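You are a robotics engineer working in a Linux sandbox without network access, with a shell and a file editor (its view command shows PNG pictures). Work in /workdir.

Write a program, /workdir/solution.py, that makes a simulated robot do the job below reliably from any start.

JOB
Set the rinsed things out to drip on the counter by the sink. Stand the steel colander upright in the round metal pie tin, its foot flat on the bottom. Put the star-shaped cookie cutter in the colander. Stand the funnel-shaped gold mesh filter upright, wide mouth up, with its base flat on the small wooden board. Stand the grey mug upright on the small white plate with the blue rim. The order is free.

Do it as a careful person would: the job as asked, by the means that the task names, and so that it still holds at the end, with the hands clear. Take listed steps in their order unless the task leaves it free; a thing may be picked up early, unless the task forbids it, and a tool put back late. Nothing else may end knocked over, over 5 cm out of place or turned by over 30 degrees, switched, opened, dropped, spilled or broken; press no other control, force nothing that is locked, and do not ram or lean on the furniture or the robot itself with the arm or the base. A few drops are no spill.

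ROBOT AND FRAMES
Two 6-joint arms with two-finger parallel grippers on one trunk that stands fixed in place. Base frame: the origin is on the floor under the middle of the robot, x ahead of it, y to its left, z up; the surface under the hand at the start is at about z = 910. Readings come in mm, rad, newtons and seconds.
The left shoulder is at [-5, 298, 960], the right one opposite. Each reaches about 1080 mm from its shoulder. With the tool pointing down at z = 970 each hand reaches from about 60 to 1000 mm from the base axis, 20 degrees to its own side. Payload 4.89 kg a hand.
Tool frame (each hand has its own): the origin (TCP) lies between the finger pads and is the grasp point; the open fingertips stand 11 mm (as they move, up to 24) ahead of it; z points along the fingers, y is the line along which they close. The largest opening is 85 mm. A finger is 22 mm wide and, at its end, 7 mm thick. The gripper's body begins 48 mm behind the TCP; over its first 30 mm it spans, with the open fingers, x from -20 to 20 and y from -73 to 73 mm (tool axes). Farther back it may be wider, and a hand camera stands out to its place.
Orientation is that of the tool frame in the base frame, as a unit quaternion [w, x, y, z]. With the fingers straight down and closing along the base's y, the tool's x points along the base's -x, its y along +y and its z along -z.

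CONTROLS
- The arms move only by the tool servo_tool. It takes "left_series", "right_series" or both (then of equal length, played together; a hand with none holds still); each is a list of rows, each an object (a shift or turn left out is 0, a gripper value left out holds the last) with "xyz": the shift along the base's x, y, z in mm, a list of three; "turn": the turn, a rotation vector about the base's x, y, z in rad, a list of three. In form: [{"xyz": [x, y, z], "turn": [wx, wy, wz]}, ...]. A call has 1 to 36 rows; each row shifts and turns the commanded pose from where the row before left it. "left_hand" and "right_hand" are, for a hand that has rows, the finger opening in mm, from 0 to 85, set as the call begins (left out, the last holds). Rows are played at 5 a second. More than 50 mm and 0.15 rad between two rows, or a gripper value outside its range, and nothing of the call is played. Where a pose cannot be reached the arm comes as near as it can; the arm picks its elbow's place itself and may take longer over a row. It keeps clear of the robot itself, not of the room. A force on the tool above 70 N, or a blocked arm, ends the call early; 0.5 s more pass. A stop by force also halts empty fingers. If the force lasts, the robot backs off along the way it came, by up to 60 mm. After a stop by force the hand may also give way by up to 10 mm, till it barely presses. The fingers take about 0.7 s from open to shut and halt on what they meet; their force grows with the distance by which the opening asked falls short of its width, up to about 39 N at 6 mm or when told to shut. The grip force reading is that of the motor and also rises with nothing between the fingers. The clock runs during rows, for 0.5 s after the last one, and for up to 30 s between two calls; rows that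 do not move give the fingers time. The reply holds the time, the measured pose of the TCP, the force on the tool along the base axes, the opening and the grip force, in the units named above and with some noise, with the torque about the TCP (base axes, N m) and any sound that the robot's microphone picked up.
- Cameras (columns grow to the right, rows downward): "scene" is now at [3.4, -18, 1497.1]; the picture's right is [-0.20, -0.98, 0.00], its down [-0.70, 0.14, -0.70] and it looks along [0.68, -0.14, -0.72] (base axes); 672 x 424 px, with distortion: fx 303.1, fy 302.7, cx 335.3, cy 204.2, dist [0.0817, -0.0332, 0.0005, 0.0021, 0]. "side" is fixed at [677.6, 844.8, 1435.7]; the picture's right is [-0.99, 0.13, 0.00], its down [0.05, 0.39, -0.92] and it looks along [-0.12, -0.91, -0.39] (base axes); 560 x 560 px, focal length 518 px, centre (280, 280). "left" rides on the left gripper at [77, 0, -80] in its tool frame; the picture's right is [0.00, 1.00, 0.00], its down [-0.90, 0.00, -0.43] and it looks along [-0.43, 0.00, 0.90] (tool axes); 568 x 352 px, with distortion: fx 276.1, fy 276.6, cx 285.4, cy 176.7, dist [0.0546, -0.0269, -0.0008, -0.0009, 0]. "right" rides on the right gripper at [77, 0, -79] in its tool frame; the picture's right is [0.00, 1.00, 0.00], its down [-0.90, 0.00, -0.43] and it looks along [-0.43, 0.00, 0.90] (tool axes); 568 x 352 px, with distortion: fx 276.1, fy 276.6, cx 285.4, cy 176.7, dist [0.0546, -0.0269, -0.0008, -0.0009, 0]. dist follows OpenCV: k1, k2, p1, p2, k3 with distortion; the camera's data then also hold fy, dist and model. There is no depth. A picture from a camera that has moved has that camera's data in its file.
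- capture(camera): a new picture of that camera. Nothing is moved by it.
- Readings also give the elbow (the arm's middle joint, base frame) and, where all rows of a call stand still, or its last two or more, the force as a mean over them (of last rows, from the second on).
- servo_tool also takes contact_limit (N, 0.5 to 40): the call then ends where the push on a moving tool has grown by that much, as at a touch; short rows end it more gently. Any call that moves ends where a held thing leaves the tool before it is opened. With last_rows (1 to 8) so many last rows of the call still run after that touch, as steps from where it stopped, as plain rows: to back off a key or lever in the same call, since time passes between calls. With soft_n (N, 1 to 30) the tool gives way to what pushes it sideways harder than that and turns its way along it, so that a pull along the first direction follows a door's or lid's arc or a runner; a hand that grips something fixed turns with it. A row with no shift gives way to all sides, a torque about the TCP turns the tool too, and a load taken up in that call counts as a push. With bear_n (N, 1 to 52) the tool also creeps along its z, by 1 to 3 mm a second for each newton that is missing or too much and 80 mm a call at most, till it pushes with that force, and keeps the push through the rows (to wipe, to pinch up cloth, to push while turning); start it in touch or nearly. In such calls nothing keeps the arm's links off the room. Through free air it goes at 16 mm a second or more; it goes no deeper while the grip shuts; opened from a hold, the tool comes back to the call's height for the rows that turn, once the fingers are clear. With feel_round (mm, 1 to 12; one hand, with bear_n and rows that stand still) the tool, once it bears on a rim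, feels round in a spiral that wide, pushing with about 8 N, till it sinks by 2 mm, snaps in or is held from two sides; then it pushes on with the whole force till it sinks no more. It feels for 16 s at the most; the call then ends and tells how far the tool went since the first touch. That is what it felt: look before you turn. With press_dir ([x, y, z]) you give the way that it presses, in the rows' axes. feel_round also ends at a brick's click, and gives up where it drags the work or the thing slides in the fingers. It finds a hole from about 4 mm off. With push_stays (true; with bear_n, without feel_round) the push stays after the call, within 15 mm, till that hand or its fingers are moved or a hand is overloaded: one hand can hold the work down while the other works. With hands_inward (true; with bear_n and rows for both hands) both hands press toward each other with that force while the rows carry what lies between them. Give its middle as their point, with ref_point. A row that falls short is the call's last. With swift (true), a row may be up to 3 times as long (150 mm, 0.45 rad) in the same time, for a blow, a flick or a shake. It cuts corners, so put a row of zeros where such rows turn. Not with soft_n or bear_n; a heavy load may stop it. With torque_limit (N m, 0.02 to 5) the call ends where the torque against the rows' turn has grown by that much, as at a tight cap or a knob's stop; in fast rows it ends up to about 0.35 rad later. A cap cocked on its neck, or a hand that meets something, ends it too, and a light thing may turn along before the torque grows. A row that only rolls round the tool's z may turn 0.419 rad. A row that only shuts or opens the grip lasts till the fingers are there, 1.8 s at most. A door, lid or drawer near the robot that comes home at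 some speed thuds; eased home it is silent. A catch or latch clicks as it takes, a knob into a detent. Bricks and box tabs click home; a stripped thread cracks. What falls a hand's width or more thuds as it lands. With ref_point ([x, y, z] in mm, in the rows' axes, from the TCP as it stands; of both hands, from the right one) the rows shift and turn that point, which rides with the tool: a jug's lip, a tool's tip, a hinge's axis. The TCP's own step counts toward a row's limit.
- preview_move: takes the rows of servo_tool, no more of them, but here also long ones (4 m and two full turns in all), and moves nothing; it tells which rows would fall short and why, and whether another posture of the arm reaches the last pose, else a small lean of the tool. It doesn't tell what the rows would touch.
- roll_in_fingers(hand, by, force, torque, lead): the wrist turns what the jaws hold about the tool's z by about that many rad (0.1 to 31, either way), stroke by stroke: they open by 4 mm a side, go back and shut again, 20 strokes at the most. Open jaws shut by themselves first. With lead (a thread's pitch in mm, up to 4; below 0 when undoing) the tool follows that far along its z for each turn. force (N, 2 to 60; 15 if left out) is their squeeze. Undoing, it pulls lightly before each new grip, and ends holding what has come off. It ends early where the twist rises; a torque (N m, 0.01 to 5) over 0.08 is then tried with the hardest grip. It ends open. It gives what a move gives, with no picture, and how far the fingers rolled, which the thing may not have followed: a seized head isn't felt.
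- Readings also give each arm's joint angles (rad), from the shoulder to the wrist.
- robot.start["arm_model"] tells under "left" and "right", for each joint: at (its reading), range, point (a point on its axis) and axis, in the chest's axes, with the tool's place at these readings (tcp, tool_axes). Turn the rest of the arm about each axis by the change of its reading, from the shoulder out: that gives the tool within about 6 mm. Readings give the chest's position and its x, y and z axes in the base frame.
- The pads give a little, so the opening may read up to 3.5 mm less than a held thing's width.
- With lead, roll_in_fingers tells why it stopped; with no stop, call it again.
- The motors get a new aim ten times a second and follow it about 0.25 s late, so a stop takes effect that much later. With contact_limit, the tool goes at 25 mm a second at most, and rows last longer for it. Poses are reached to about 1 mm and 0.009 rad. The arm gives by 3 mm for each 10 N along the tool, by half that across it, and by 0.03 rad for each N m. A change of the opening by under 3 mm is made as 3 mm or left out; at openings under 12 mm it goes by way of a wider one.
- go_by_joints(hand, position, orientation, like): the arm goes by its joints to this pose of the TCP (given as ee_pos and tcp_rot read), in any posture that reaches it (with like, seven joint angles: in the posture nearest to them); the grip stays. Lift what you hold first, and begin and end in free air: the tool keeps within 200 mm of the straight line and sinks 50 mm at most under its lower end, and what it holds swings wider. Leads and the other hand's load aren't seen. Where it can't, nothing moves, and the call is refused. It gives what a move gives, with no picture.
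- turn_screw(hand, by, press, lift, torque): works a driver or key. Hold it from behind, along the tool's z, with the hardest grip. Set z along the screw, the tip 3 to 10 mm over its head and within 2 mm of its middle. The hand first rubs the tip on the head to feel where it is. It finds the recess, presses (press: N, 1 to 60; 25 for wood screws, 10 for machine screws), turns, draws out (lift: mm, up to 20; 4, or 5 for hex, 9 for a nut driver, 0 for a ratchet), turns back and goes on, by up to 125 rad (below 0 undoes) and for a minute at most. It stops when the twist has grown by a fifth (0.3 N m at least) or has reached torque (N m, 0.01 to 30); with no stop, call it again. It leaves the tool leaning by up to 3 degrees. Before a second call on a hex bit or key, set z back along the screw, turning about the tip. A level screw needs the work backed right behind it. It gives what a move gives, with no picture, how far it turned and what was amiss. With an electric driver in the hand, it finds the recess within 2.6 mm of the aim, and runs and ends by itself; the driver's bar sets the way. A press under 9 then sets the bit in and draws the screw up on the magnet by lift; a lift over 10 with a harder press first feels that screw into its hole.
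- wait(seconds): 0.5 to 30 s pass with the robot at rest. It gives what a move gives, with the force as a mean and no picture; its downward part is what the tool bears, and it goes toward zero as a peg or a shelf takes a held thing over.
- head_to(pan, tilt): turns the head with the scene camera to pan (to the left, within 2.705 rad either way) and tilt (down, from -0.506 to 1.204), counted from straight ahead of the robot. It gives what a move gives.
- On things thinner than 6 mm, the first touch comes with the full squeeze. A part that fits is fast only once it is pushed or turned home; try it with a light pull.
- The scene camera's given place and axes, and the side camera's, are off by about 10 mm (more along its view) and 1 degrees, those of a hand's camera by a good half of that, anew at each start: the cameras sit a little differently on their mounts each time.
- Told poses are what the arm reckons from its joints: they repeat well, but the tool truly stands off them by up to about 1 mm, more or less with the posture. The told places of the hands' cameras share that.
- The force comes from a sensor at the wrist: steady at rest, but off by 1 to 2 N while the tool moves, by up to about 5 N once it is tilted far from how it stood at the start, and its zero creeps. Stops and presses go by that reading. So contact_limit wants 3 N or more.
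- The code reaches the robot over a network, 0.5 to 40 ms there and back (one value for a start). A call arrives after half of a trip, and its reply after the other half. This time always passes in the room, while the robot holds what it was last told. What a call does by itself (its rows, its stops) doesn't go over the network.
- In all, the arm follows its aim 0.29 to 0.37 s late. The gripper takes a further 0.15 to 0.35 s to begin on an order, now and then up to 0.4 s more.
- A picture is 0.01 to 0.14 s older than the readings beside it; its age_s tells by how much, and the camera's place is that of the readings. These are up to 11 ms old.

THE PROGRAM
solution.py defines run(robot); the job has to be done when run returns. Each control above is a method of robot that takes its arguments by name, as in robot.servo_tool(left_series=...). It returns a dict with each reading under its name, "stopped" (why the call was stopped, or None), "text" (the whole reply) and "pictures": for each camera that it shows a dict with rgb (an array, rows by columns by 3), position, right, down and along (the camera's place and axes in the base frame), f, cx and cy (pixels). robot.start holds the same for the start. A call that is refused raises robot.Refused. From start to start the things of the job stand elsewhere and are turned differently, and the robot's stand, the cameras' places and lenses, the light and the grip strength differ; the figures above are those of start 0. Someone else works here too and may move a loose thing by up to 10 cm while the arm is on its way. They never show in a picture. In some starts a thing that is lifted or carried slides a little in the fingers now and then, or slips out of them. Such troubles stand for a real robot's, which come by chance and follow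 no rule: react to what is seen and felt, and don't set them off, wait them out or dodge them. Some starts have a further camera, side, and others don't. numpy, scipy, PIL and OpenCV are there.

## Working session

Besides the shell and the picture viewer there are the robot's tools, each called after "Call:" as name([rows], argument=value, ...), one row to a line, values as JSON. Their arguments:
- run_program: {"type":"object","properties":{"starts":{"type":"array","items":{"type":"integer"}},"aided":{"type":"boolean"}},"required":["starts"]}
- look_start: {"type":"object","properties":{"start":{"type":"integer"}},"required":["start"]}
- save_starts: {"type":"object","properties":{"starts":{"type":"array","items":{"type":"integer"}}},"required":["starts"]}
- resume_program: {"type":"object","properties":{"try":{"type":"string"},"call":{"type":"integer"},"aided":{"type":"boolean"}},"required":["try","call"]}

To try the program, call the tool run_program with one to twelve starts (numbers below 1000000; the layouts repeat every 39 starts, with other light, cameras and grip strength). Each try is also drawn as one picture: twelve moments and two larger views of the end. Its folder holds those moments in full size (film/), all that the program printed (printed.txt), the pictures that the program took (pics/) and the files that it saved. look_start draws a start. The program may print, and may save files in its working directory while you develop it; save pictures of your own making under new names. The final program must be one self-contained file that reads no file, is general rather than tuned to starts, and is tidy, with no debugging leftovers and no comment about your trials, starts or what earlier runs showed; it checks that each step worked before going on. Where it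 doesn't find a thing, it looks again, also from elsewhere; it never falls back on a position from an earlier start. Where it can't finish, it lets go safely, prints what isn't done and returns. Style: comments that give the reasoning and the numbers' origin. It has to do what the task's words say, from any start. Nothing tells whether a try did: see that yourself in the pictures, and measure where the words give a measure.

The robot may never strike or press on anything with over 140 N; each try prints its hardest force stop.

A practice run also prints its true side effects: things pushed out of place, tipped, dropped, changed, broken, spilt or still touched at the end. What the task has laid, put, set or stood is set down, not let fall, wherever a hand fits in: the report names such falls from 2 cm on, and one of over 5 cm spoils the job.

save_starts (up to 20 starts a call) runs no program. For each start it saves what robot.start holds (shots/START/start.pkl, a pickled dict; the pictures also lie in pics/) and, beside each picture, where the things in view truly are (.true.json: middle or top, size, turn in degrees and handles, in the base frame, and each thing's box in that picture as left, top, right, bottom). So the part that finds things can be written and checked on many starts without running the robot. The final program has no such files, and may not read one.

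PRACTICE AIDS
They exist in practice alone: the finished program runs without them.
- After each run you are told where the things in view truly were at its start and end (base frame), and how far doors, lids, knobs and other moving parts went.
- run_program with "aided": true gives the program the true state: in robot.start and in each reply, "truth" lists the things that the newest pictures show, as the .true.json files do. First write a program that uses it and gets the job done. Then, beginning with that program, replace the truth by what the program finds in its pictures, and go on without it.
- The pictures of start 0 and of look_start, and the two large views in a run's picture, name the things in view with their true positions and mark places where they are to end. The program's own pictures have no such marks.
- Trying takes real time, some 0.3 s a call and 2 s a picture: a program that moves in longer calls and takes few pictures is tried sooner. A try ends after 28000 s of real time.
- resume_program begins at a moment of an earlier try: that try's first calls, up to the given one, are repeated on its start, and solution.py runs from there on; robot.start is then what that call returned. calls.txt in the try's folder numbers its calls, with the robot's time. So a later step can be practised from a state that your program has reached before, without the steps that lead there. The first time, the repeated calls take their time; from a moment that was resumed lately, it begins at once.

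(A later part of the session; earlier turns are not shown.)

```bash
cd /workdir; cat dev/parts/p3_see* dev/parts/p4_find*
```

```text
# ---------------------------------------------------------------- pictures and outlines
# Everything is found by its edges, in logarithmic channels: their steps do not
# change with the brightness or the colour cast of a camera.

LIGHT, WARMTH = 0, 1


@dataclass
class Outline:
    """Points on edges, in the frame of what they belong to."""
    points: np.ndarray
    along: np.ndarray        # the way that the edge runs
    across: np.ndarray       # the way across it
    channel: np.ndarray
    rise: np.ndarray         # +1 or -1 if the channel rises or falls that way, 0 if either
    aside: np.ndarray        # for tubes: their flanks are seen this far beside the points

    def __add__(self, other):
        return Outline(*(np.concatenate(pair) for pair in zip(vars(self).values(), vars(other).values())))

    def __getitem__(self, which):
        return Outline(*(part[which] for part in vars(self).values()))

    def moved(self, frame):
        return replace(self, points=apply(frame, self.points), along=self.along @ frame[:3, :3].T,
                       across=self.across @ frame[:3, :3].T)


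def edge(points, channel=LIGHT, rise=0, aside=0.0, face=UP):
    """An outline through these points; across is to its right, seen from the face's side."""
    along = unit(np.gradient(points, axis=0))
    same = np.ones(len(points), int)
    return Outline(points, along, unit(np.cross(along, face)),
                   same * channel, same * rise, same * float(aside))


def sides(corners, step, **kind):
    """Straight edges between corners, without the corners themselves."""
    legs = [edge(chain([a, b], step)[1:-1], **kind) for a, b in zip(corners, corners[1:])]
    return sum(legs[1:], legs[0])


def tube(points, radius):
    return edge(points, aside=radius) + edge(points, aside=-radius)


def pad_outline(width):
    """The light grey flanks of the two pads, which face the hand camera (tool frame)."""
    x, front, back, parts = 11.0, fingertip(width) - 2.9, fingertip(width) - 37.9, []
    for s in (-1, 1):
        inner, outer = s * (width / 2 + 1.3), s * (width / 2 + 6.6)
        how = dict(step=1.2, face=np.array([s, 0.0, 0.0]))
        parts += [sides([(x, outer, front - 11), (x, outer, back), (x, inner, back),
                         (x, inner, front)], rise=1, **how),
                  sides([(x, inner, front), (x, outer, front)], **how)]
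    return sum(parts[1:], parts[0])


class View:
    """One picture.  mount is the correction to the told camera pose, shared by its camera."""

    def __init__(self, picture, mount, tool=None, width=None):
        axes = np.array([picture["right"], picture["down"], picture["along"]], float).T
        self.told = pose(picture["position"], Rotation.from_matrix(axes).as_matrix())
        self.mount, self.tool, self.width = mount, tool, width
        self.focal = np.array([picture["f"], picture.get("fy", picture["f"])])
        self.middle = np.array([picture["cx"], picture["cy"]])
        self.lens = picture.get("dist", np.zeros(5))
        rgb = cv2.GaussianBlur(np.asarray(picture["rgb"], np.float32), (0, 0), 0.7)
        # The added floor keeps the grain of dark parts from looking like edges.
        rgb += 3 + 0.2 * np.median(rgb)
        warmth = np.log((rgb[..., 0] + rgb[..., 1]) / (2 * rgb[..., 2]))
        self.channels = np.dstack([np.log(rgb.mean(-1)), warmth - np.median(warmth)])
        self.slopes = [slopes(self.channels[..., c], 0.7) for c in (LIGHT, WARMTH)]
        self.grain = np.array([np.median(np.linalg.norm(s, axis=-1)) for s in self.slopes])
        self.size = np.array(rgb.shape[1::-1])
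        self.blocked = np.zeros(rgb.shape[:2], np.uint8)

    @property
    def pose(self):
        return self.told @ self.mount.pose

    def pixels(self, seen):
        """Pixels of points in camera axes; far off the picture for what the lens cannot see."""
        flat = seen[..., :2] / np.maximum(seen[..., 2:], 1e-3)
        x, y = flat[..., 0], flat[..., 1]
        k1, k2, p1, p2, k3 = self.lens
        r2 = np.minimum(x * x + y * y, 2.0)
        grow = 1 + r2 * (k1 + r2 * (k2 + r2 * k3))
        skew = np.where(r2 < 2.0, 2 * (p1 * y + p2 * x), 0)
        bent = flat * (grow + skew)[..., None] + r2[..., None] * [p2, p1]
        return np.clip(bent * self.focal + self.middle, -3000, 3000).astype(np.float32)

    def project(self, points):
        return self.pixels((points - self.pose[:3, 3]) @ self.pose[:3, :3])

    def paint_balls(self, mask, centres, radii):
        seen = apply(inv(self.pose), centres)
        sphere = np.vstack([ring(np.cos(a), np.sin(a), 10) for a in (-1.1, -0.4, 0.4, 1.1)])
        for centre, radius in zip(seen, radii):
            if centre[2] > radius:
                self.paint_hull(mask, centre + 1.1 * radius * sphere)

    def paint_hull(self, mask, seen):
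        seen = seen[seen[:, 2] > 5]
        if len(seen) > 2:
            cv2.fillConvexPoly(mask, cv2.convexHull(self.pixels(seen).astype(np.int32)), 1)

    def trace(self, outline, frame):
        """An outline in this picture: pixels, edge normals, and the points in camera axes."""
        local = inv(self.pose) @ frame
        seen = apply(local, outline.points)
        pixels = self.pixels(seen)
        run, over = (self.pixels(apply(local, outline.points + way)) - pixels
                     for way in (outline.along, outline.across))
        normal = unit(run[..., ::-1] * [1, -1])
        normal *= np.where(dot(normal, over) < 0, -1, 1)[..., None]
        scale = self.focal[0] / np.maximum(seen[..., 2], 1e-3)
        return pixels + normal * (outline.aside * scale)[..., None], normal, seen

    def open_at(self, pixels, mask):
        inside = ((pixels > 3) & (pixels < self.size - 4)).all(-1)
        return inside & (sample(mask, pixels, cv2.INTER_NEAREST) == 0)

    def support(self, outline, pixels, normal):
        """From -1 to 1: how well the picture bears an edge out at these pixels; clutter gives 0."""
        warm = outline.channel == WARMTH
        slope = np.where(warm[:, None], *(sample(self.slopes[c], pixels) for c in (WARMTH, LIGHT)))
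        rise, total = dot(slope, normal), dot(slope, slope)
        full = total + (2 * self.grain[outline.channel] + FAINT)**2
        return np.where(outline.rise == 0, 2 * rise**2 - total,
                        outline.rise * rise * np.abs(rise)) / full

    def match(self, outline, frame, mask):
        """Summed support for an outline at a pose (or batch), and how many points were seen."""
        pixels, normal, _ = self.trace(outline, frame)
        seen = self.open_at(pixels, mask)
        return (self.support(outline, pixels, normal) * seen).sum(-1), seen.sum(-1)


# Edges count once they are steeper than the grain and than 1 % a pixel.
FAINT = 0.01


def slopes(image, blur):
    image = cv2.GaussianBlur(image, (0, 0), blur)
    return np.dstack([cv2.Sobel(image, cv2.CV_32F, 1, 0), cv2.Sobel(image, cv2.CV_32F, 0, 1)]) / 8


def sample(image, pixels, how=cv2.INTER_LINEAR):
    maps = np.asarray(pixels, np.float32).reshape(-1, pixels.shape[-2], 2)
    values = cv2.remap(image, maps, None, how, borderMode=cv2.BORDER_REPLICATE)
    return values.reshape(pixels.shape[:-1] + image.shape[2:])


@dataclass(eq=False)
class Unknown:
    """A pose to be fitted, with how far each of x, y, z and the three turns may stray."""
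    pose: np.ndarray
    spread: tuple = (0,) * 6

    def __post_init__(self):
        self.prior = self.pose.copy()


@dataclass
class Sighting:
    view: View
    what: Unknown
    outline: Outline
    mask: np.ndarray


def nearest_edges(sighting, reach):
    """Offsets (mm) from an outline to the best edges within reach, with their derivatives."""
    view, outline = sighting.view, sighting.outline
    pixels, normal, seen = view.trace(outline, sighting.what.pose)
    keep = view.open_at(pixels, sighting.mask)
    if not keep.any():
        return None
    outline, pixels, normal, seen = outline[keep], pixels[keep], normal[keep], seen[keep]
    scale = view.focal[0] / seen[:, 2]
    steps = np.linspace(-1, 1, 33)[:, None]
    span = np.clip(reach * scale, 1.5, 14)
    probes = pixels + (steps * span)[..., None] * normal
    rise = np.where(outline.channel == WARMTH,
                    *(dot(sample(view.slopes[c], probes), normal) for c in (WARMTH, LIGHT)))
    rise = np.where(outline.rise == 0, np.abs(rise), rise * outline.rise)
    support = view.support(outline, probes, normal)
    peak = (rise[1:-1] >= rise[2:]) & (rise[1:-1] > rise[:-2])
    merit = (np.maximum(support, 0) * np.sqrt(np.abs(rise)) * np.exp(-1.5 * steps**2))[1:-1] * peak
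    best, each = merit.argmax(0) + 1, np.arange(len(pixels))
    offset = steps[best, 0] * span / scale
    # An edge is good to half a pixel, and the outlines to about 0.7 mm.
    weight = np.maximum(support[best, each], 0) * (merit.max(0) > 0) / (0.5 + (0.5 / scale)**2)
    push = np.c_[normal, -dot(normal, seen[:, :2]) / seen[:, 2]]
    own = push @ (inv(view.pose) @ sighting.what.pose)[:3, :3]
    return (offset, weight, np.c_[own, np.cross(outline.points, own)],
            -np.c_[push, np.cross(seen, push)])


def fit(sightings, free, reaches=(5, 4, 3, 2.5, 2, 2)):
    """Move the free poses (things, kitchen, camera mounts) till the outlines lie on edges."""
    slot = {unknown: np.arange(6) + 6 * i for i, unknown in enumerate(free)}
    firmness = 1 / np.maximum(np.concatenate([u.spread for u in free]), 1e-6)**2
    for reach in reaches:
        strayed = [inv(u.prior) @ u.pose for u in free]
        matrix = np.diag(firmness)
        vector = -firmness * np.concatenate(
            [np.r_[s[:3, 3], turn_between(np.eye(3), s[:3, :3])] for s in strayed])
        for sighting in sightings:
            found = nearest_edges(sighting, reach)
            if found is None:
                continue
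            offset, weight, by_pose, by_mount = found
            # Errors along one outline hang together: it counts as 30 points at most.
            weight = weight / (1 + (2 * offset / reach)**2) * min(1, 30 / len(offset))
            rows = np.zeros((len(offset), len(vector)))
            for unknown, part in ((sighting.what, by_pose), (sighting.view.mount, by_mount)):
                if unknown in slot:
                    rows[:, slot[unknown]] = part
            matrix += rows.T @ (rows * weight[:, None])
            vector += rows.T @ (weight * offset)
        step = np.linalg.solve(matrix, vector)
        for unknown in free:
            move = step[slot[unknown]]
            unknown.pose = unknown.pose @ pose(move[:3], turn(move[3:]))


def fit_mount(view):
    """Find how a hand camera sits on its mount from where its picture shows the pads."""
    outline, clear = pad_outline(view.width), 0 * view.blocked
    # The camera may sit 12 mm to a side and, more along its view, 24 mm ahead or back.
    sideways, ahead = np.arange(-12, 12.1, 0.8), np.arange(-24, 24.1, 1.5)
    shifts = np.array(list(itertools.product(sideways, sideways, ahead)))
    trials = shifted(view.tool, -shifts @ view.pose[:3, :3].T)
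    scores = np.concatenate([view.match(outline[::2], part, clear)[0]
                             for part in np.array_split(trials, 8)])
    view.mount.pose = view.mount.pose @ pose(shifts[scores.argmax()])
    fit([Sighting(view, Unknown(view.tool), outline, clear)], [view.mount],
        (1.5, 1.5, 1.2, 1, 1, 1))
    total, count = view.match(outline, view.tool, clear)
    return total / max(count, 1)


class Chart:
    """Pictures laid on level planes over an area, in which outlines are searched."""

    def __init__(self, views, mask_of, frame, area, step=2.0):
        self.views, self.mask_of, self.frame, self.step = views, mask_of, frame, step
        x, y = np.meshgrid(np.arange(*area[:2], step), np.arange(*area[2:], step))
        self.places = np.dstack([x, y, 0 * x]) @ frame[:3, :3].T + frame[:3, 3]
        self.layers = {}

    def layer(self, height, channel):
        """Summed over the views: edge directions, edge directions up to their sign, cover."""
        if (height, channel) not in self.layers:
            total = np.zeros((5,) + self.places.shape[:2], np.float32)
            for view in self.views:
                pixels = view.project(self.places + height * UP)
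                seen = view.open_at(pixels, self.mask_of(view, height))
                if seen.sum() < 100:
                    continue
                zoom = np.linalg.norm(np.gradient(pixels, axis=1), axis=-1)
                image = cv2.GaussianBlur(view.channels[..., channel], (0, 0),
                                         max(0.3, 0.4 * np.median(zoom[seen])))
                x, y = np.moveaxis(slopes(sample(image, pixels), 1.0), -1, 0)
                steep = np.hypot(x, y)
                full = steep**2 + (2 * np.median(steep[seen]) + FAINT)**2
                trust = seen * np.minimum(zoom / 1.5, 1)**2       # far pictures count less
                total += np.array([x * steep, y * steep, x * x - y * y, 2 * x * y, full]) * trust / full
            self.layers[height, channel] = total
        return self.layers[height, channel]

    def search(self, outline, ground, yaws):
        """For each yaw and place the score of the outline, standing at that height."""
        rows, columns = self.places.shape[:2]
        scores = np.zeros((len(yaws), rows, columns), np.float32)
        for score, yaw in zip(scores, yaws):
            cover = np.full_like(score, 0.5 * len(outline.points))   # little seen, little trust
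            across = outline.across @ yawed(yaw).T
            points = outline.points @ yawed(yaw).T + across * outline.aside[:, None]
            for (x, y, z), (u, v, _), channel, rise in zip(points, across, outline.channel,
                                                           outline.rise):
                i, j = round(y / self.step), round(x / self.step)
                if abs(i) >= rows or abs(j) >= columns:
                    continue
                into = np.s_[max(-i, 0):rows - max(i, 0), max(-j, 0):columns - max(j, 0)]
                part = self.layer(ground + round(z), channel)[
                    :, max(i, 0):rows + min(i, 0), max(j, 0):columns + min(j, 0)]
                if rise:
                    score[into] += float(rise * u) * part[0] + float(rise * v) * part[1]
                else:
                    score[into] += float(u * u - v * v) * part[2] + float(2 * u * v) * part[3]
                cover[into] += part[4]
            score /= cover
        return scores

    def peaks(self, scores, ground, yaws, count=1):
        """(score, pose) of the highest peaks of these scores that lie 20 mm apart."""
        top = scores.max(0)
        cells = np.argwhere((top > 0) & (top == ndimage.maximum_filter(top, round(40 / self.step))))
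        return [(top[i, j], pose(self.places[i, j] + ground * UP,
                                 self.frame[:3, :3] @ yawed(yaws[scores[:, i, j].argmax()])))
                for i, j in sorted(cells, key=lambda cell: -top[tuple(cell)])[:count]]


def trust(sighting):
    """Near pictures count more."""
    return min(330 / apart(sighting.view.pose, sighting.what.pose)[0], 1)**4


def credit(sightings, change=np.eye(4)):
    """From 0 to 1: how well the pictures bear an outline out, after each of these changes."""
    total, count = 0.0, 0.15 * len(sightings[0].outline.points)      # little seen, little credit
    for sighting in sightings:
        support, seen = sighting.view.match(sighting.outline, sighting.what.pose @ change,
                                            sighting.mask)
        total, count = total + trust(sighting) * support, count + trust(sighting) * seen
    return total / count


def changes(*ranges):
    """All poses with x, y, z and the three turns taken from these six lists."""
    grid = np.array(list(itertools.product(*ranges)), float)
    return pose(grid[:, :3], turn(grid[:, 3:]))


def settle(sightings, trials):
    """Take the best of these changes to what is sighted, then fit it; returns its credit."""
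    what = sightings[0].what
    what.pose = what.pose @ trials[credit(sightings, trials).argmax()]
    what.prior = what.pose
    fit(sightings, [what], (3, 2.5, 2, 2))
    return credit(sightings)


def darkness(sightings):
    """How much darker the cutter's inside is than its surroundings, on three quarters of them."""
    best = 0.0
    for sighting in sightings:
        view, frame = sighting.view, sighting.what.pose
        inside, around = (view.project(apply(frame, points))
                          for points in (ring(6, 12, 12), ring(46, 4, 24)))
        seen = view.open_at(around, sighting.mask)
        if view.open_at(inside, sighting.mask).all() and seen.sum() > 12:
            light = view.channels[..., LIGHT]
            best = max(best, np.percentile(sample(light, around)[seen], 25)
                       - sample(light, inside).mean())
    return best


def line(start, end, rise, step=20):
    return sides([start, end], step, rise=rise)


def star(height):
    radii = np.where(np.arange(11) % 2, 14.0, 29.5)
    return level(np.arange(11) * np.pi / 5) * radii[:, None] + height * UP


# Edges as they lie in pictures averaged in each frame; rise tells which side is lighter.
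KITCHEN_OUTLINE = sum([
    line((1, 0, 909), (1, 1500, 909), -1, 50),         # dark seam along the counter's front
    line((7, 0, 909), (7, 1500, 909), 1, 50),
    line((-220, 2, 915), (-10, 2, 915), -1),           # the same round the corner
    line((50, 800, 915), (50, 1500, 915), 1, 30),      # outside of the sink
    line((80, 764, 923), (560, 764, 923), -1),
    line((93, 820, 915), (93, 1160, 915), -1),         # first basin
    line((100, 809, 917), (455, 809, 917), 1),
    line((458, 820, 911), (458, 1160, 911), 1),
    line((100, 1154, 911), (455, 1154, 911), -1),
    line((100, 1206, 923), (455, 1206, 923), 1),       # second basin
    line((605, 0, 915), (605, 700, 915), 1, 30),       # foot of the backsplash
    line((101, -222, 924), (299, -24, 924), 1, 12),    # front of the microwave
], edge(ring(39.4, 735, 24) + [275.4, 982, 0], rise=1))   # drain
BOARD_TOP = np.array([(1, 1, 1), (-1, 1, 1), (-1, -1, 1), (1, -1, 1), (1, 1, 1)]) * [61, 121, 8]
OUTLINES = {     # in the order of search: the plainest first, since what is found masks the rest
    "colander": edge(ring(112.6, 120.8), rise=1) + edge(ring(119.3, 125.3)),
    "plate": edge(ring(84.1, 16.1, 48), WARMTH, 1) + edge(ring(78.2, 14.1, 48), WARMTH, -1),
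    "filter": edge(ring(56, 67.5, 48), WARMTH, -1) + edge(ring(54.6, 69, 48)),
    "pie tin": edge(ring(109.6, 31.7)),
    "board": sides(BOARD_TOP, 10, channel=WARMTH, rise=-1),
    "mug": edge(ring(35.2, 97, 36), rise=1) + edge(ring(40, 96.5, 36)),
    "cutter": sides(star(20.5), 4) + sides(star(0.5), 6) + edge(ring(32, 5, 40), rise=1),
}
# Midway between the credit of true places and that of the best false ones.
CREDIBLE = {"colander": 0.4, "plate": 0.45, "filter": 0.45, "pie tin": 0.42, "board": 0.55,
            "mug": 0.38, "cutter": 0.22}
# Outlines that are not round are tried in these yaws; handles are looked for afterwards.
YAWS = {"board": rad(np.arange(0, 180, 4)), "cutter": rad(np.arange(0, 72, 8))}
_loop = chain(COLANDER_LOOP, 4)[3:-3]
MUG_HANDLE = chain(MUG_LOOP, 5)[2:-2]
HANDLES = {"colander": tube(_loop, 2.0) + tube(_loop * [-1, 1, 1], 2.0),
           "mug": tube(MUG_HANDLE, 5.7)}


# From close by a rim may be seen edge on; the flanks and the bottom then carry the fit.
CLOSE_RINGS = {
    "colander": edge(ring(112.7, 121, 90)) + edge(ring(119.3, 125.5, 90)) + edge(ring(54.3, 20, 48)),
    "filter": (edge(ring(54.5, 69, 48)) + edge(ring(55.9, 67.2, 48), WARMTH, -1)
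               + edge(ring(22.8, 0, 24), WARMTH, -1)),
    "mug": edge(ring(37.2, 0.5, 30)),
}


def flanks(eye, profile, **kind):
    """Where the sight lines from an eye graze a round wall with this profile."""
    radius, height = chain(profile, 4).T
    flare = np.gradient(radius) / np.gradient(height)
    cosine = (radius + flare * (eye[2] - height)) / np.hypot(*eye[:2])
    parts = []
    for side in (-1, 1):
        out = level(np.arctan2(eye[1], eye[0]) + side * np.arccos(np.clip(cosine, -1, 1)))
        part = edge(out * radius[:, None] + np.outer(height, UP), **kind)
        parts.append(replace(part, along=unit(out * flare[:, None] + UP),
                             across=unit(out - np.outer(flare, UP)))[np.abs(cosine) < 0.97])
    return parts[0] + parts[1]


def tube_flanks(eye, points, radius):
    """Where the sight lines from an eye graze a tube through these points."""
    middle = edge(points)
    out = unit(np.cross(middle.along, points - eye))
    return (replace(middle, points=points + radius * out, across=out)
            + replace(middle, points=points - radius * out, across=-out))


def close_outline(thing, frame, view):
    """The edges that a thing at this pose shows to a near camera."""
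    if thing.name not in CLOSE_RINGS:
        return OUTLINES[thing.name]
    eye, outline = (inv(frame) @ view.pose)[:3, 3], CLOSE_RINGS[thing.name]
    if thing.name == "mug":
        lip = tube_flanks(eye, ring(37.6, 96.2, 48), 2.4)      # its underside is part of the wall
        outline = outline + lip[lip.across[:, 2] > -0.3] + tube_flanks(eye, MUG_HANDLE, 5.7)
    outline = outline[~thing.hides(outline.points, eye)]
    if thing.name == "mug":
        return outline + flanks(eye, [(38.1, 8), (40.0, 92)])
    if thing.name == "filter":
        return outline + flanks(eye, [(24.5, 3), (54.3, 65)], channel=WARMTH, rise=-1)
    return outline
```

```bash
cd /workdir; cat dev/parts/p5_plan* dev/parts/p6_rig*
```

```text
# ---------------------------------------------------------------- planning

SAFE_GAP = 10.0              # on top of the ample balls; the kitchen is placed to about 3 mm
TIGHT_GAP = 4.0              # the least that is accepted where a thing is taken or set down
JOINT_MM = np.array([750, 750, 480, 300, 260, 110.0])   # how far the hand moves for a rad
STANCE_MM = np.array([1, 1, 1, 300.0])                  # the same for x, y, z and yaw of a load
LIFT = 20.0                  # things are carried low, so that one that slips out lands on its foot
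dice = np.random.default_rng(0)


def find_path(start, goal, hints, room_of, toll_of, scale, stray):
    """The cheapest chain of straight legs with room along it.

    Waypoints are the hints and, if need be, random ones; a leg costs its length times
    the toll at its ends.  Legs are only checked once they lie on the cheapest route.
    """
    end_gaps = np.nan_to_num(room_of(np.array([start, goal])), neginf=SAFE_GAP)

    def clear(a, b):
        states = np.linspace(a, b, int(np.linalg.norm((b - a) * scale) / 12) + 2)
        # Ends may be tight; the gap asked for grows with the distance from them.
        asked = [gap - 1.5 + 0.1 * np.linalg.norm((states - end) * scale, axis=-1)
                 for gap, end in zip(end_gaps, (start, goal))]
        asked = np.minimum(np.minimum(*asked), SAFE_GAP)
        return all((room_of(states[part]) >= asked[part]).all()
                   for part in (np.s_[3::4], np.s_[1:]) if len(states[part]))

    for count in (0, 120, 500):
        # Random waypoints lie round the straight way; some keep a coordinate of either end.
        shape = count, len(start)
        share = dice.choice([0, 1, 0.25, 0.5, 0.75], (count, 1))
        size = dice.choice([0.3, 0.6, 1, 1.8], (count, 1))
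        nodes = start + share * (goal - start) + size * stray * dice.normal(size=shape)
        nodes = np.choose(dice.choice(3, shape, p=[0.6, 0.2, 0.2]), [nodes, start, goal])
        nodes = np.vstack([hints, nodes])
        nodes = np.vstack([start, goal, nodes[room_of(nodes) > min(SAFE_GAP, *end_gaps)]])
        toll = toll_of(nodes)
        cost = cdist(nodes * scale, nodes * scale) * (toll + toll[:, None]) / 2 + 120
        checked = set()
        for _ in range(400):
            length, before = dijkstra(cost, indices=0, return_predecessors=True)
            if not np.isfinite(length[1]):
                break
            route = [1]
            while route[0]:
                route.insert(0, before[route[0]])
            for leg in zip(route, route[1:]):
                if leg not in checked and not clear(*nodes[list(leg)]):
                    cost[leg] = cost[leg[::-1]] = np.inf
                    break
                checked.add(leg)
            else:
                return nodes[route]
    raise Trouble("there is no clear way")


def plan_swing(world, hand, goal, width):
    """Joint angles that take an empty hand to the goal, while it opens or shuts to this width.

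    It keeps high where it can, since a thing may have been moved since it was seen.
    """
    start, opening = world.arms[hand]
    ends = arm_at(hand, np.array([start, goal]))[0]
    hints = [shifted(backed(ends, back), [-near, 0, up]) for back, near, up in
             ((70, 0, 0), (140, 0, 0), (0, 0, 70), (0, 0, 140), (40, 120, 40), (60, 240, 60))]
    return find_path(
        start, goal, joints_for(hand, np.concatenate(hints)),
        lambda joints: np.minimum(*(world.room(hand, joints, w) for w in (opening, width))),
        lambda joints: 1 + np.maximum(COUNTER + 170 - arm_at(hand, joints)[0][:, 2, 3], 0) / 50,
        JOINT_MM, np.array([0.15, 0.25, 0.3, 0.4, 0.3, 0.6]))


def plan_carry(world, hand, load, width, start, goal):
    """Stances that take a load to the goal: upright, low, and never over a basin or the floor."""
    def room_of(stances):
        room = world.room(hand, joints_for(hand, load.tool_at(stances)), width, load, alone=True)
        places = stances[:, :3]
        safe = (world.over((0, WALL, -640, SINK[3]), places) & ~world.over(BASINS, places, 10)
                & (places[:, 2] > COUNTER + LIFT - 8))
        return np.where(safe, room, -np.inf)

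    hints = [np.r_[between[:2], z, between[3]] for between in np.linspace(start, goal, 7)
             for z in (start[2], goal[2], start[2] + 14, COUNTER + 52, COUNTER + 90, COUNTER + 145)]
    return find_path(start, goal, np.array(hints), room_of,
                     lambda stances: 1 + np.maximum(stances[:, 2] - COUNTER - LIFT, 0) / 40,
                     STANCE_MM, np.array([90, 90, 25, 0.5]))


@dataclass
class Grip:
    tool: np.ndarray         # in the thing's frame
    opening: float           # on the way in and out
    closed: float            # about what the fingers will read
    way_in: float            # the fingers come and go along their own axis, this far
    awkward: float           # a cost, in mm of gap that it would be worth to avoid it


def rim_grips(thing, radius, wall_lean, depth, thickness, opening, slants):
    """Pinches of the wall at the rim, one finger inside.

    The fingers lie along the wall, which leans out by wall_lean, and may slant within
    its plane: that is how the wrist gets low enough for the wall cabinet.
    """
    grips = []
    for angle, slant, flip in itertools.product(rad(np.arange(0, 360, 12)), rad(slants), (1, -1)):
        out, round_ = level(angle), level(angle + np.pi / 2)
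        down = -np.sin(wall_lean) * out - np.cos(wall_lean) * UP
        y = flip * (np.cos(wall_lean) * out - np.sin(wall_lean) * UP)
        z = np.cos(slant) * down + np.sin(slant) * round_
        # The links 39.5 mm behind the tips are 39 mm wide and must stay 4 mm above the rim.
        sunk = min(depth, 39.5 - (4 + 19.5 * abs(np.sin(slant))) / np.cos(slant))
        # Flat pads bridge the curved wall over this chord; its middle goes on the angle.
        first, last = -11 / np.cos(slant), sunk * abs(np.sin(slant)) + 11 * np.cos(slant)
        bow = (last - first)**2 / (8 * radius)
        crossing = ((radius - bow / 2) * out + thing.height * UP
                    - np.sign(slant) * (first + last) / 2 * round_)
        if len(thing.handles) and cdist([crossing], thing.handles).min() < 36:
            continue
        tool = pose(crossing + (sunk - fingertip(thickness)) * z, np.c_[np.cross(y, z), y, z])
        way_in = sunk + 11 * abs(np.tan(slant)) + 20
        grips.append(Grip(tool, opening, thickness + bow, way_in, 10 * slant**2))
    return grips


def star_grips():
    """One pad on a point of the star and one in the notch opposite, 3 mm over the counter."""
    grips = []
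    for point, slant, flip in itertools.product(range(5), rad([0, 15, -15, 30, -30]), (1, -1)):
        out = level(point * 2 * np.pi / 5)
        y, z = flip * out, np.sin(slant) * np.cross(UP, out) - np.cos(slant) * UP
        tip = 4 * out + (3 + 11 * abs(np.sin(slant))) * UP + 5 * z * [1, 1, 0]
        grips.append(Grip(pose(tip - fingertip(52) * z, np.c_[np.cross(y, z), y, z]),
                          76.0, 52.0, 50.0, 10 * slant**2))
    return grips


def grips_for(thing):
    if thing.name == "cutter":
        return star_grips()
    if thing.name == "colander":
        return rim_grips(thing, 114.0, rad(COL_LEAN), 30.0, 6.0, 44.0, [0, 15, -15])
    if thing.name == "filter":
        return rim_grips(thing, 54.8, rad(25.7), 27.0, 2.0, 30.0, [0, 20, -20, 32, -32, 42, -42])
    return rim_grips(thing, 37.6, 0.0, 27.0, 4.0, 34.0, [0, 25, -25, 35, -35, 41, -41, 47, -47, 52, -52])


COL_LEAN = 20.5


def backed(tool, by):
    return tool @ pose(-np.multiply.outer(by, UP))


def seat(target):
    """Where the foot of a thing goes, and how far above that it clears the target's rim."""
    return target.place + target.floor * UP, target.height - target.floor + 13


def least_room(world, hand, tools, width, **how):
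    """The room at tool poses of any batch shape; those out of reach are not worked out."""
    joints = joints_for(hand, tools)
    room, within = np.full(joints.shape[:-1], -np.inf), usable(joints)
    if within.any():
        room[within] = np.concatenate([world.room(hand, part, width, alone=True, **how) for part in
                                       np.array_split(joints[within], within.sum() // 300 + 1)])
    return room


def room_to_take(world, hand, thing, grips):
    tools = thing.pose @ np.array([grip.tool for grip in grips])
    lengths = np.array([grip.way_in for grip in grips])
    way_in = np.array([backed(tools, share * lengths) for share in (0, 0.4, 1)])
    return np.minimum(least_room(world, hand, way_in, grips[0].opening, at=[thing.name]).min(0),
                      least_room(world, hand, shifted(tools, LIFT * UP), grips[0].opening,
                                 at=[thing.name]))


def ways_to_set(world, hand, load, grip, target):
    """Stances just over the target from which a load can be set down, and what each is worth."""
    (foot, clearance), start = seat(target), load.thing.stance
    yaws = start[3] + rad(np.arange(-180, 181, 15))
    stances = np.c_[np.tile(foot, (len(yaws), 1)), yaws]
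    tools = load.tool_at(stances)
    at = [target.name, load.thing.name]
    room = least_room(world, hand, np.array([shifted(tools, share * clearance * UP)
                                             for share in (0, 0.5, 1)]),
                      grip.closed, load=load, at=at).min(0)
    if room.max() > 0:
        room = np.minimum(room, least_room(world, hand, np.array([tools, backed(tools, grip.way_in)]),
                                           grip.opening, at=at).min(0))
    # The wrist must not have to pass the end of its roll on the way.
    way = joints_for(hand, load.tool_at(np.linspace(start, stances, 12)))
    room[(np.abs(np.diff(way[..., 5], axis=0)) > 2).any(0)] = -np.inf
    value = worth(room, way[-1]) - 3 * np.abs(yaws - start[3])
    return stances + [0, 0, clearance, 0], np.where(room < TIGHT_GAP, -np.inf, value)


def worth(room, joints):
    """Room counts up to 25 mm; joints are better kept 0.3 rad inside their range."""
    spare = np.minimum(joints - JOINT_USE[:, 0], JOINT_USE[:, 1] - joints).min(-1)
    return np.minimum(room, 25) - 20 * np.maximum(0.3 - spare, 0)


def plan_delivery(world, hand, load, grip, target, start):
    """A way for a load from this stance to just over the target."""
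    stances, value = ways_to_set(world, hand, load, grip, target)
    for i in np.argsort(-value)[:min(3, np.isfinite(value).sum())]:
        with contextlib.suppress(Trouble):
            return plan_carry(world, hand, load, grip.closed, start, stances[i])
    raise Trouble(f"there is no room to take the {load.thing.name} to the {target.name}")


def plan_job(world, thing, target):
    """The best hand and grip for taking a thing and setting it on the target."""
    grips, plans = grips_for(thing), []
    for hand in INWARD:
        room = room_to_take(world, hand, thing, grips)
        joints = joints_for(hand, thing.pose @ np.array([grip.tool for grip in grips]))
        taking = worth(room, joints) - [grip.awkward for grip in grips]
        for i in np.argsort(-taking)[:90]:
            if room[i] < TIGHT_GAP or (len(plans) > 8 and taking[i] + 25 < max(p[0] for p in plans)):
                continue
            load = Load(thing, inv(grips[i].tool))
            setting = ways_to_set(world, hand, load, grips[i], target)[1].max()
            if np.isfinite(setting):
                plans.append((taking[i] + setting, hand, grips[i], load))
    for _, hand, grip, load in sorted(plans, key=lambda plan: -plan[0])[:6]:
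        with contextlib.suppress(Trouble):
            plan_delivery(world, hand, load, grip, target, thing.stance + [0, 0, LIFT, 0])
            return hand, grip
    raise Trouble(f"no hand has room to take the {thing.name} to the {target.name}")


def plan_look(world, hand, point, distance, not_from=()):
    """(worth, tool pose) of the best steep, unhindered look at a point, from about this far."""
    axes = np.array([yawed(way) @ turn([0, -tilt, 0]) @ np.diag([-1.0, 1, -1]) @ yawed(roll)
                     for tilt in rad([0, 15, 30, 45, 60])
                     for way in (rad(np.arange(0, 360, 20)) if tilt else [0.0])
                     for roll in rad(np.arange(0, 360, 20))])
    # The point goes 7 degrees above the picture's middle, away from the fingers.
    sight = axes @ CAMERA_AXES @ unit(np.array([0, -0.12, 1]))
    axes, sight = axes[sight[:, 2] < -0.6], sight[sight[:, 2] < -0.6]
    eyes = point - distance * sight
    tools = pose(eyes - axes @ CAMERA_PLACE, axes)
    room, joints = least_room(world, hand, tools, FULL_OPEN), joints_for(hand, tools)
    travel = np.linalg.norm((joints - world.arms[hand][0]) * JOINT_MM, axis=-1)
    score = worth(room, joints) - 25 * np.arccos(-sight[:, 2]) - travel / 120
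    for eye in not_from:
        score -= 30 * np.exp(-np.linalg.norm(eyes - eye, axis=-1) / 70)
    score[room < SAFE_GAP] = -np.inf
    return score.max(), tools[score.argmax()]


# ---------------------------------------------------------------- moving

# Paces in mm and rad a row, of which there are five a second (the limit is 50 and 0.15).
BRISK, STEADY, SLOW, CREEP = (42.0, 0.13), (20.0, 0.08), (8.0, 0.04), (1.5, 0.02)
TOUCH = 4.0                  # N; the reading of a moving tool is off by up to 2


class Rig:
    """The robot, driven by the poses of its tools.  One arm is out at a time."""

    def __init__(self, robot, world):
        self.robot, self.world = robot, world
        self.note(robot.start)

    def note(self, reply):
        self.reply = reply
        self.world.arms = {hand: (joints_for(hand, self.tool(hand)), self.width(hand))
                           for hand in INWARD}

    def tool(self, hand):
        axes = Rotation.from_quat(np.roll(self.reply[hand + "_tcp_rot"], -1)).as_matrix()
        return pose(self.reply[hand + "_ee_pos"], axes)

    def width(self, hand):
        return float(np.clip(self.reply[hand + "_width"], 0, FULL_OPEN))

    def holds(self, hand):
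        """For shut fingers: they read under 1 mm when empty, and 4 on the thinnest wall."""
        return self.width(hand) > 2

    def picture(self, camera):
        return self.robot.capture(camera=camera)["pictures"][camera]

    def play(self, hand, tools, **options):
        """One row for each tool pose; returns why the call stopped early, or None."""
        rows = [{"xyz": (b[:3, 3] - a[:3, 3]).tolist(),
                 "turn": turn_between(a[:3, :3], b[:3, :3]).tolist()}
                for a, b in zip([self.tool(hand), *tools], tools)]
        self.note(self.robot.servo_tool(**{hand + "_series": rows}, **options))
        return self.reply["stopped"]

    def open_to(self, hand, width):
        self.play(hand, [self.tool(hand)], **{hand + "_hand": float(width)})

    def follow(self, hand, tool_at, pace, **options):
        """Go along tool_at(0 to 1), easing in and out; returns why it stopped early, or None."""
        probe = tool_at(np.linspace(0, 1, 13))
        need = max((np.array(apart(a, b)) / pace).max() for a, b in zip(probe, probe[1:]))
        count = int(np.ceil(12 * need)) + 2
        steps = np.minimum(np.minimum(np.arange(count) + 1, count - np.arange(count)), 3)
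        tools = tool_at(np.cumsum(steps) / steps.sum())
        for part in np.array_split(tools, (count + 35) // 36):
            if self.play(hand, part, **options):
                return self.reply["stopped"]
            # A row out of reach is not reported as a stop.
            shift, twist = apart(self.tool(hand), part[-1])
            if shift > 6 or twist > 0.05:
                raise Trouble(f"the {hand} hand fell {shift:.0f} mm and {twist:.2f} rad short")
        return None

    def glide(self, hand, goal, pace=SLOW, **options):
        """Go straight to a tool pose; returns why it stopped early, or None."""
        start = self.tool(hand)
        shift, twist = goal[:3, 3] - start[:3, 3], turn_between(start[:3, :3], goal[:3, :3])
        return self.follow(hand, lambda share: pose(start[:3, 3] + np.outer(share, shift),
                                                    turn(np.outer(share, twist)) @ start[:3, :3]),
                           pace, **options)

    def travel(self, hand, path, tool_of, pace, **options):
        """Go along the legs of a planned path."""
        for a, b in zip(path, path[1:]):
            stopped = self.follow(hand, lambda share: tool_of(a + np.outer(share, b - a)),
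                                  pace, **options)
            if stopped:
                raise Trouble(f"the {hand} arm was stopped on its way: {stopped}")

    def swing(self, hand, goal, width=FULL_OPEN):
        """Take an empty hand to these joint angles by a clear way."""
        start = self.world.arms[hand][0]
        if np.abs((goal - start) * JOINT_MM).max() < 8 and abs(self.width(hand) - width) < 3:
            return
        path = plan_swing(self.world, hand, goal, width)
        self.travel(hand, path, lambda joints: arm_at(hand, joints)[0], BRISK,
                    **{hand + "_hand": float(width)})

    def go(self, hand, tool, width=FULL_OPEN):
        """Take an empty hand to a tool pose, once the other one is out of the way."""
        for other in INWARD.keys() - {hand}:
            self.swing(other, PARKED)
        self.swing(hand, joints_for(hand, tool), width)
```

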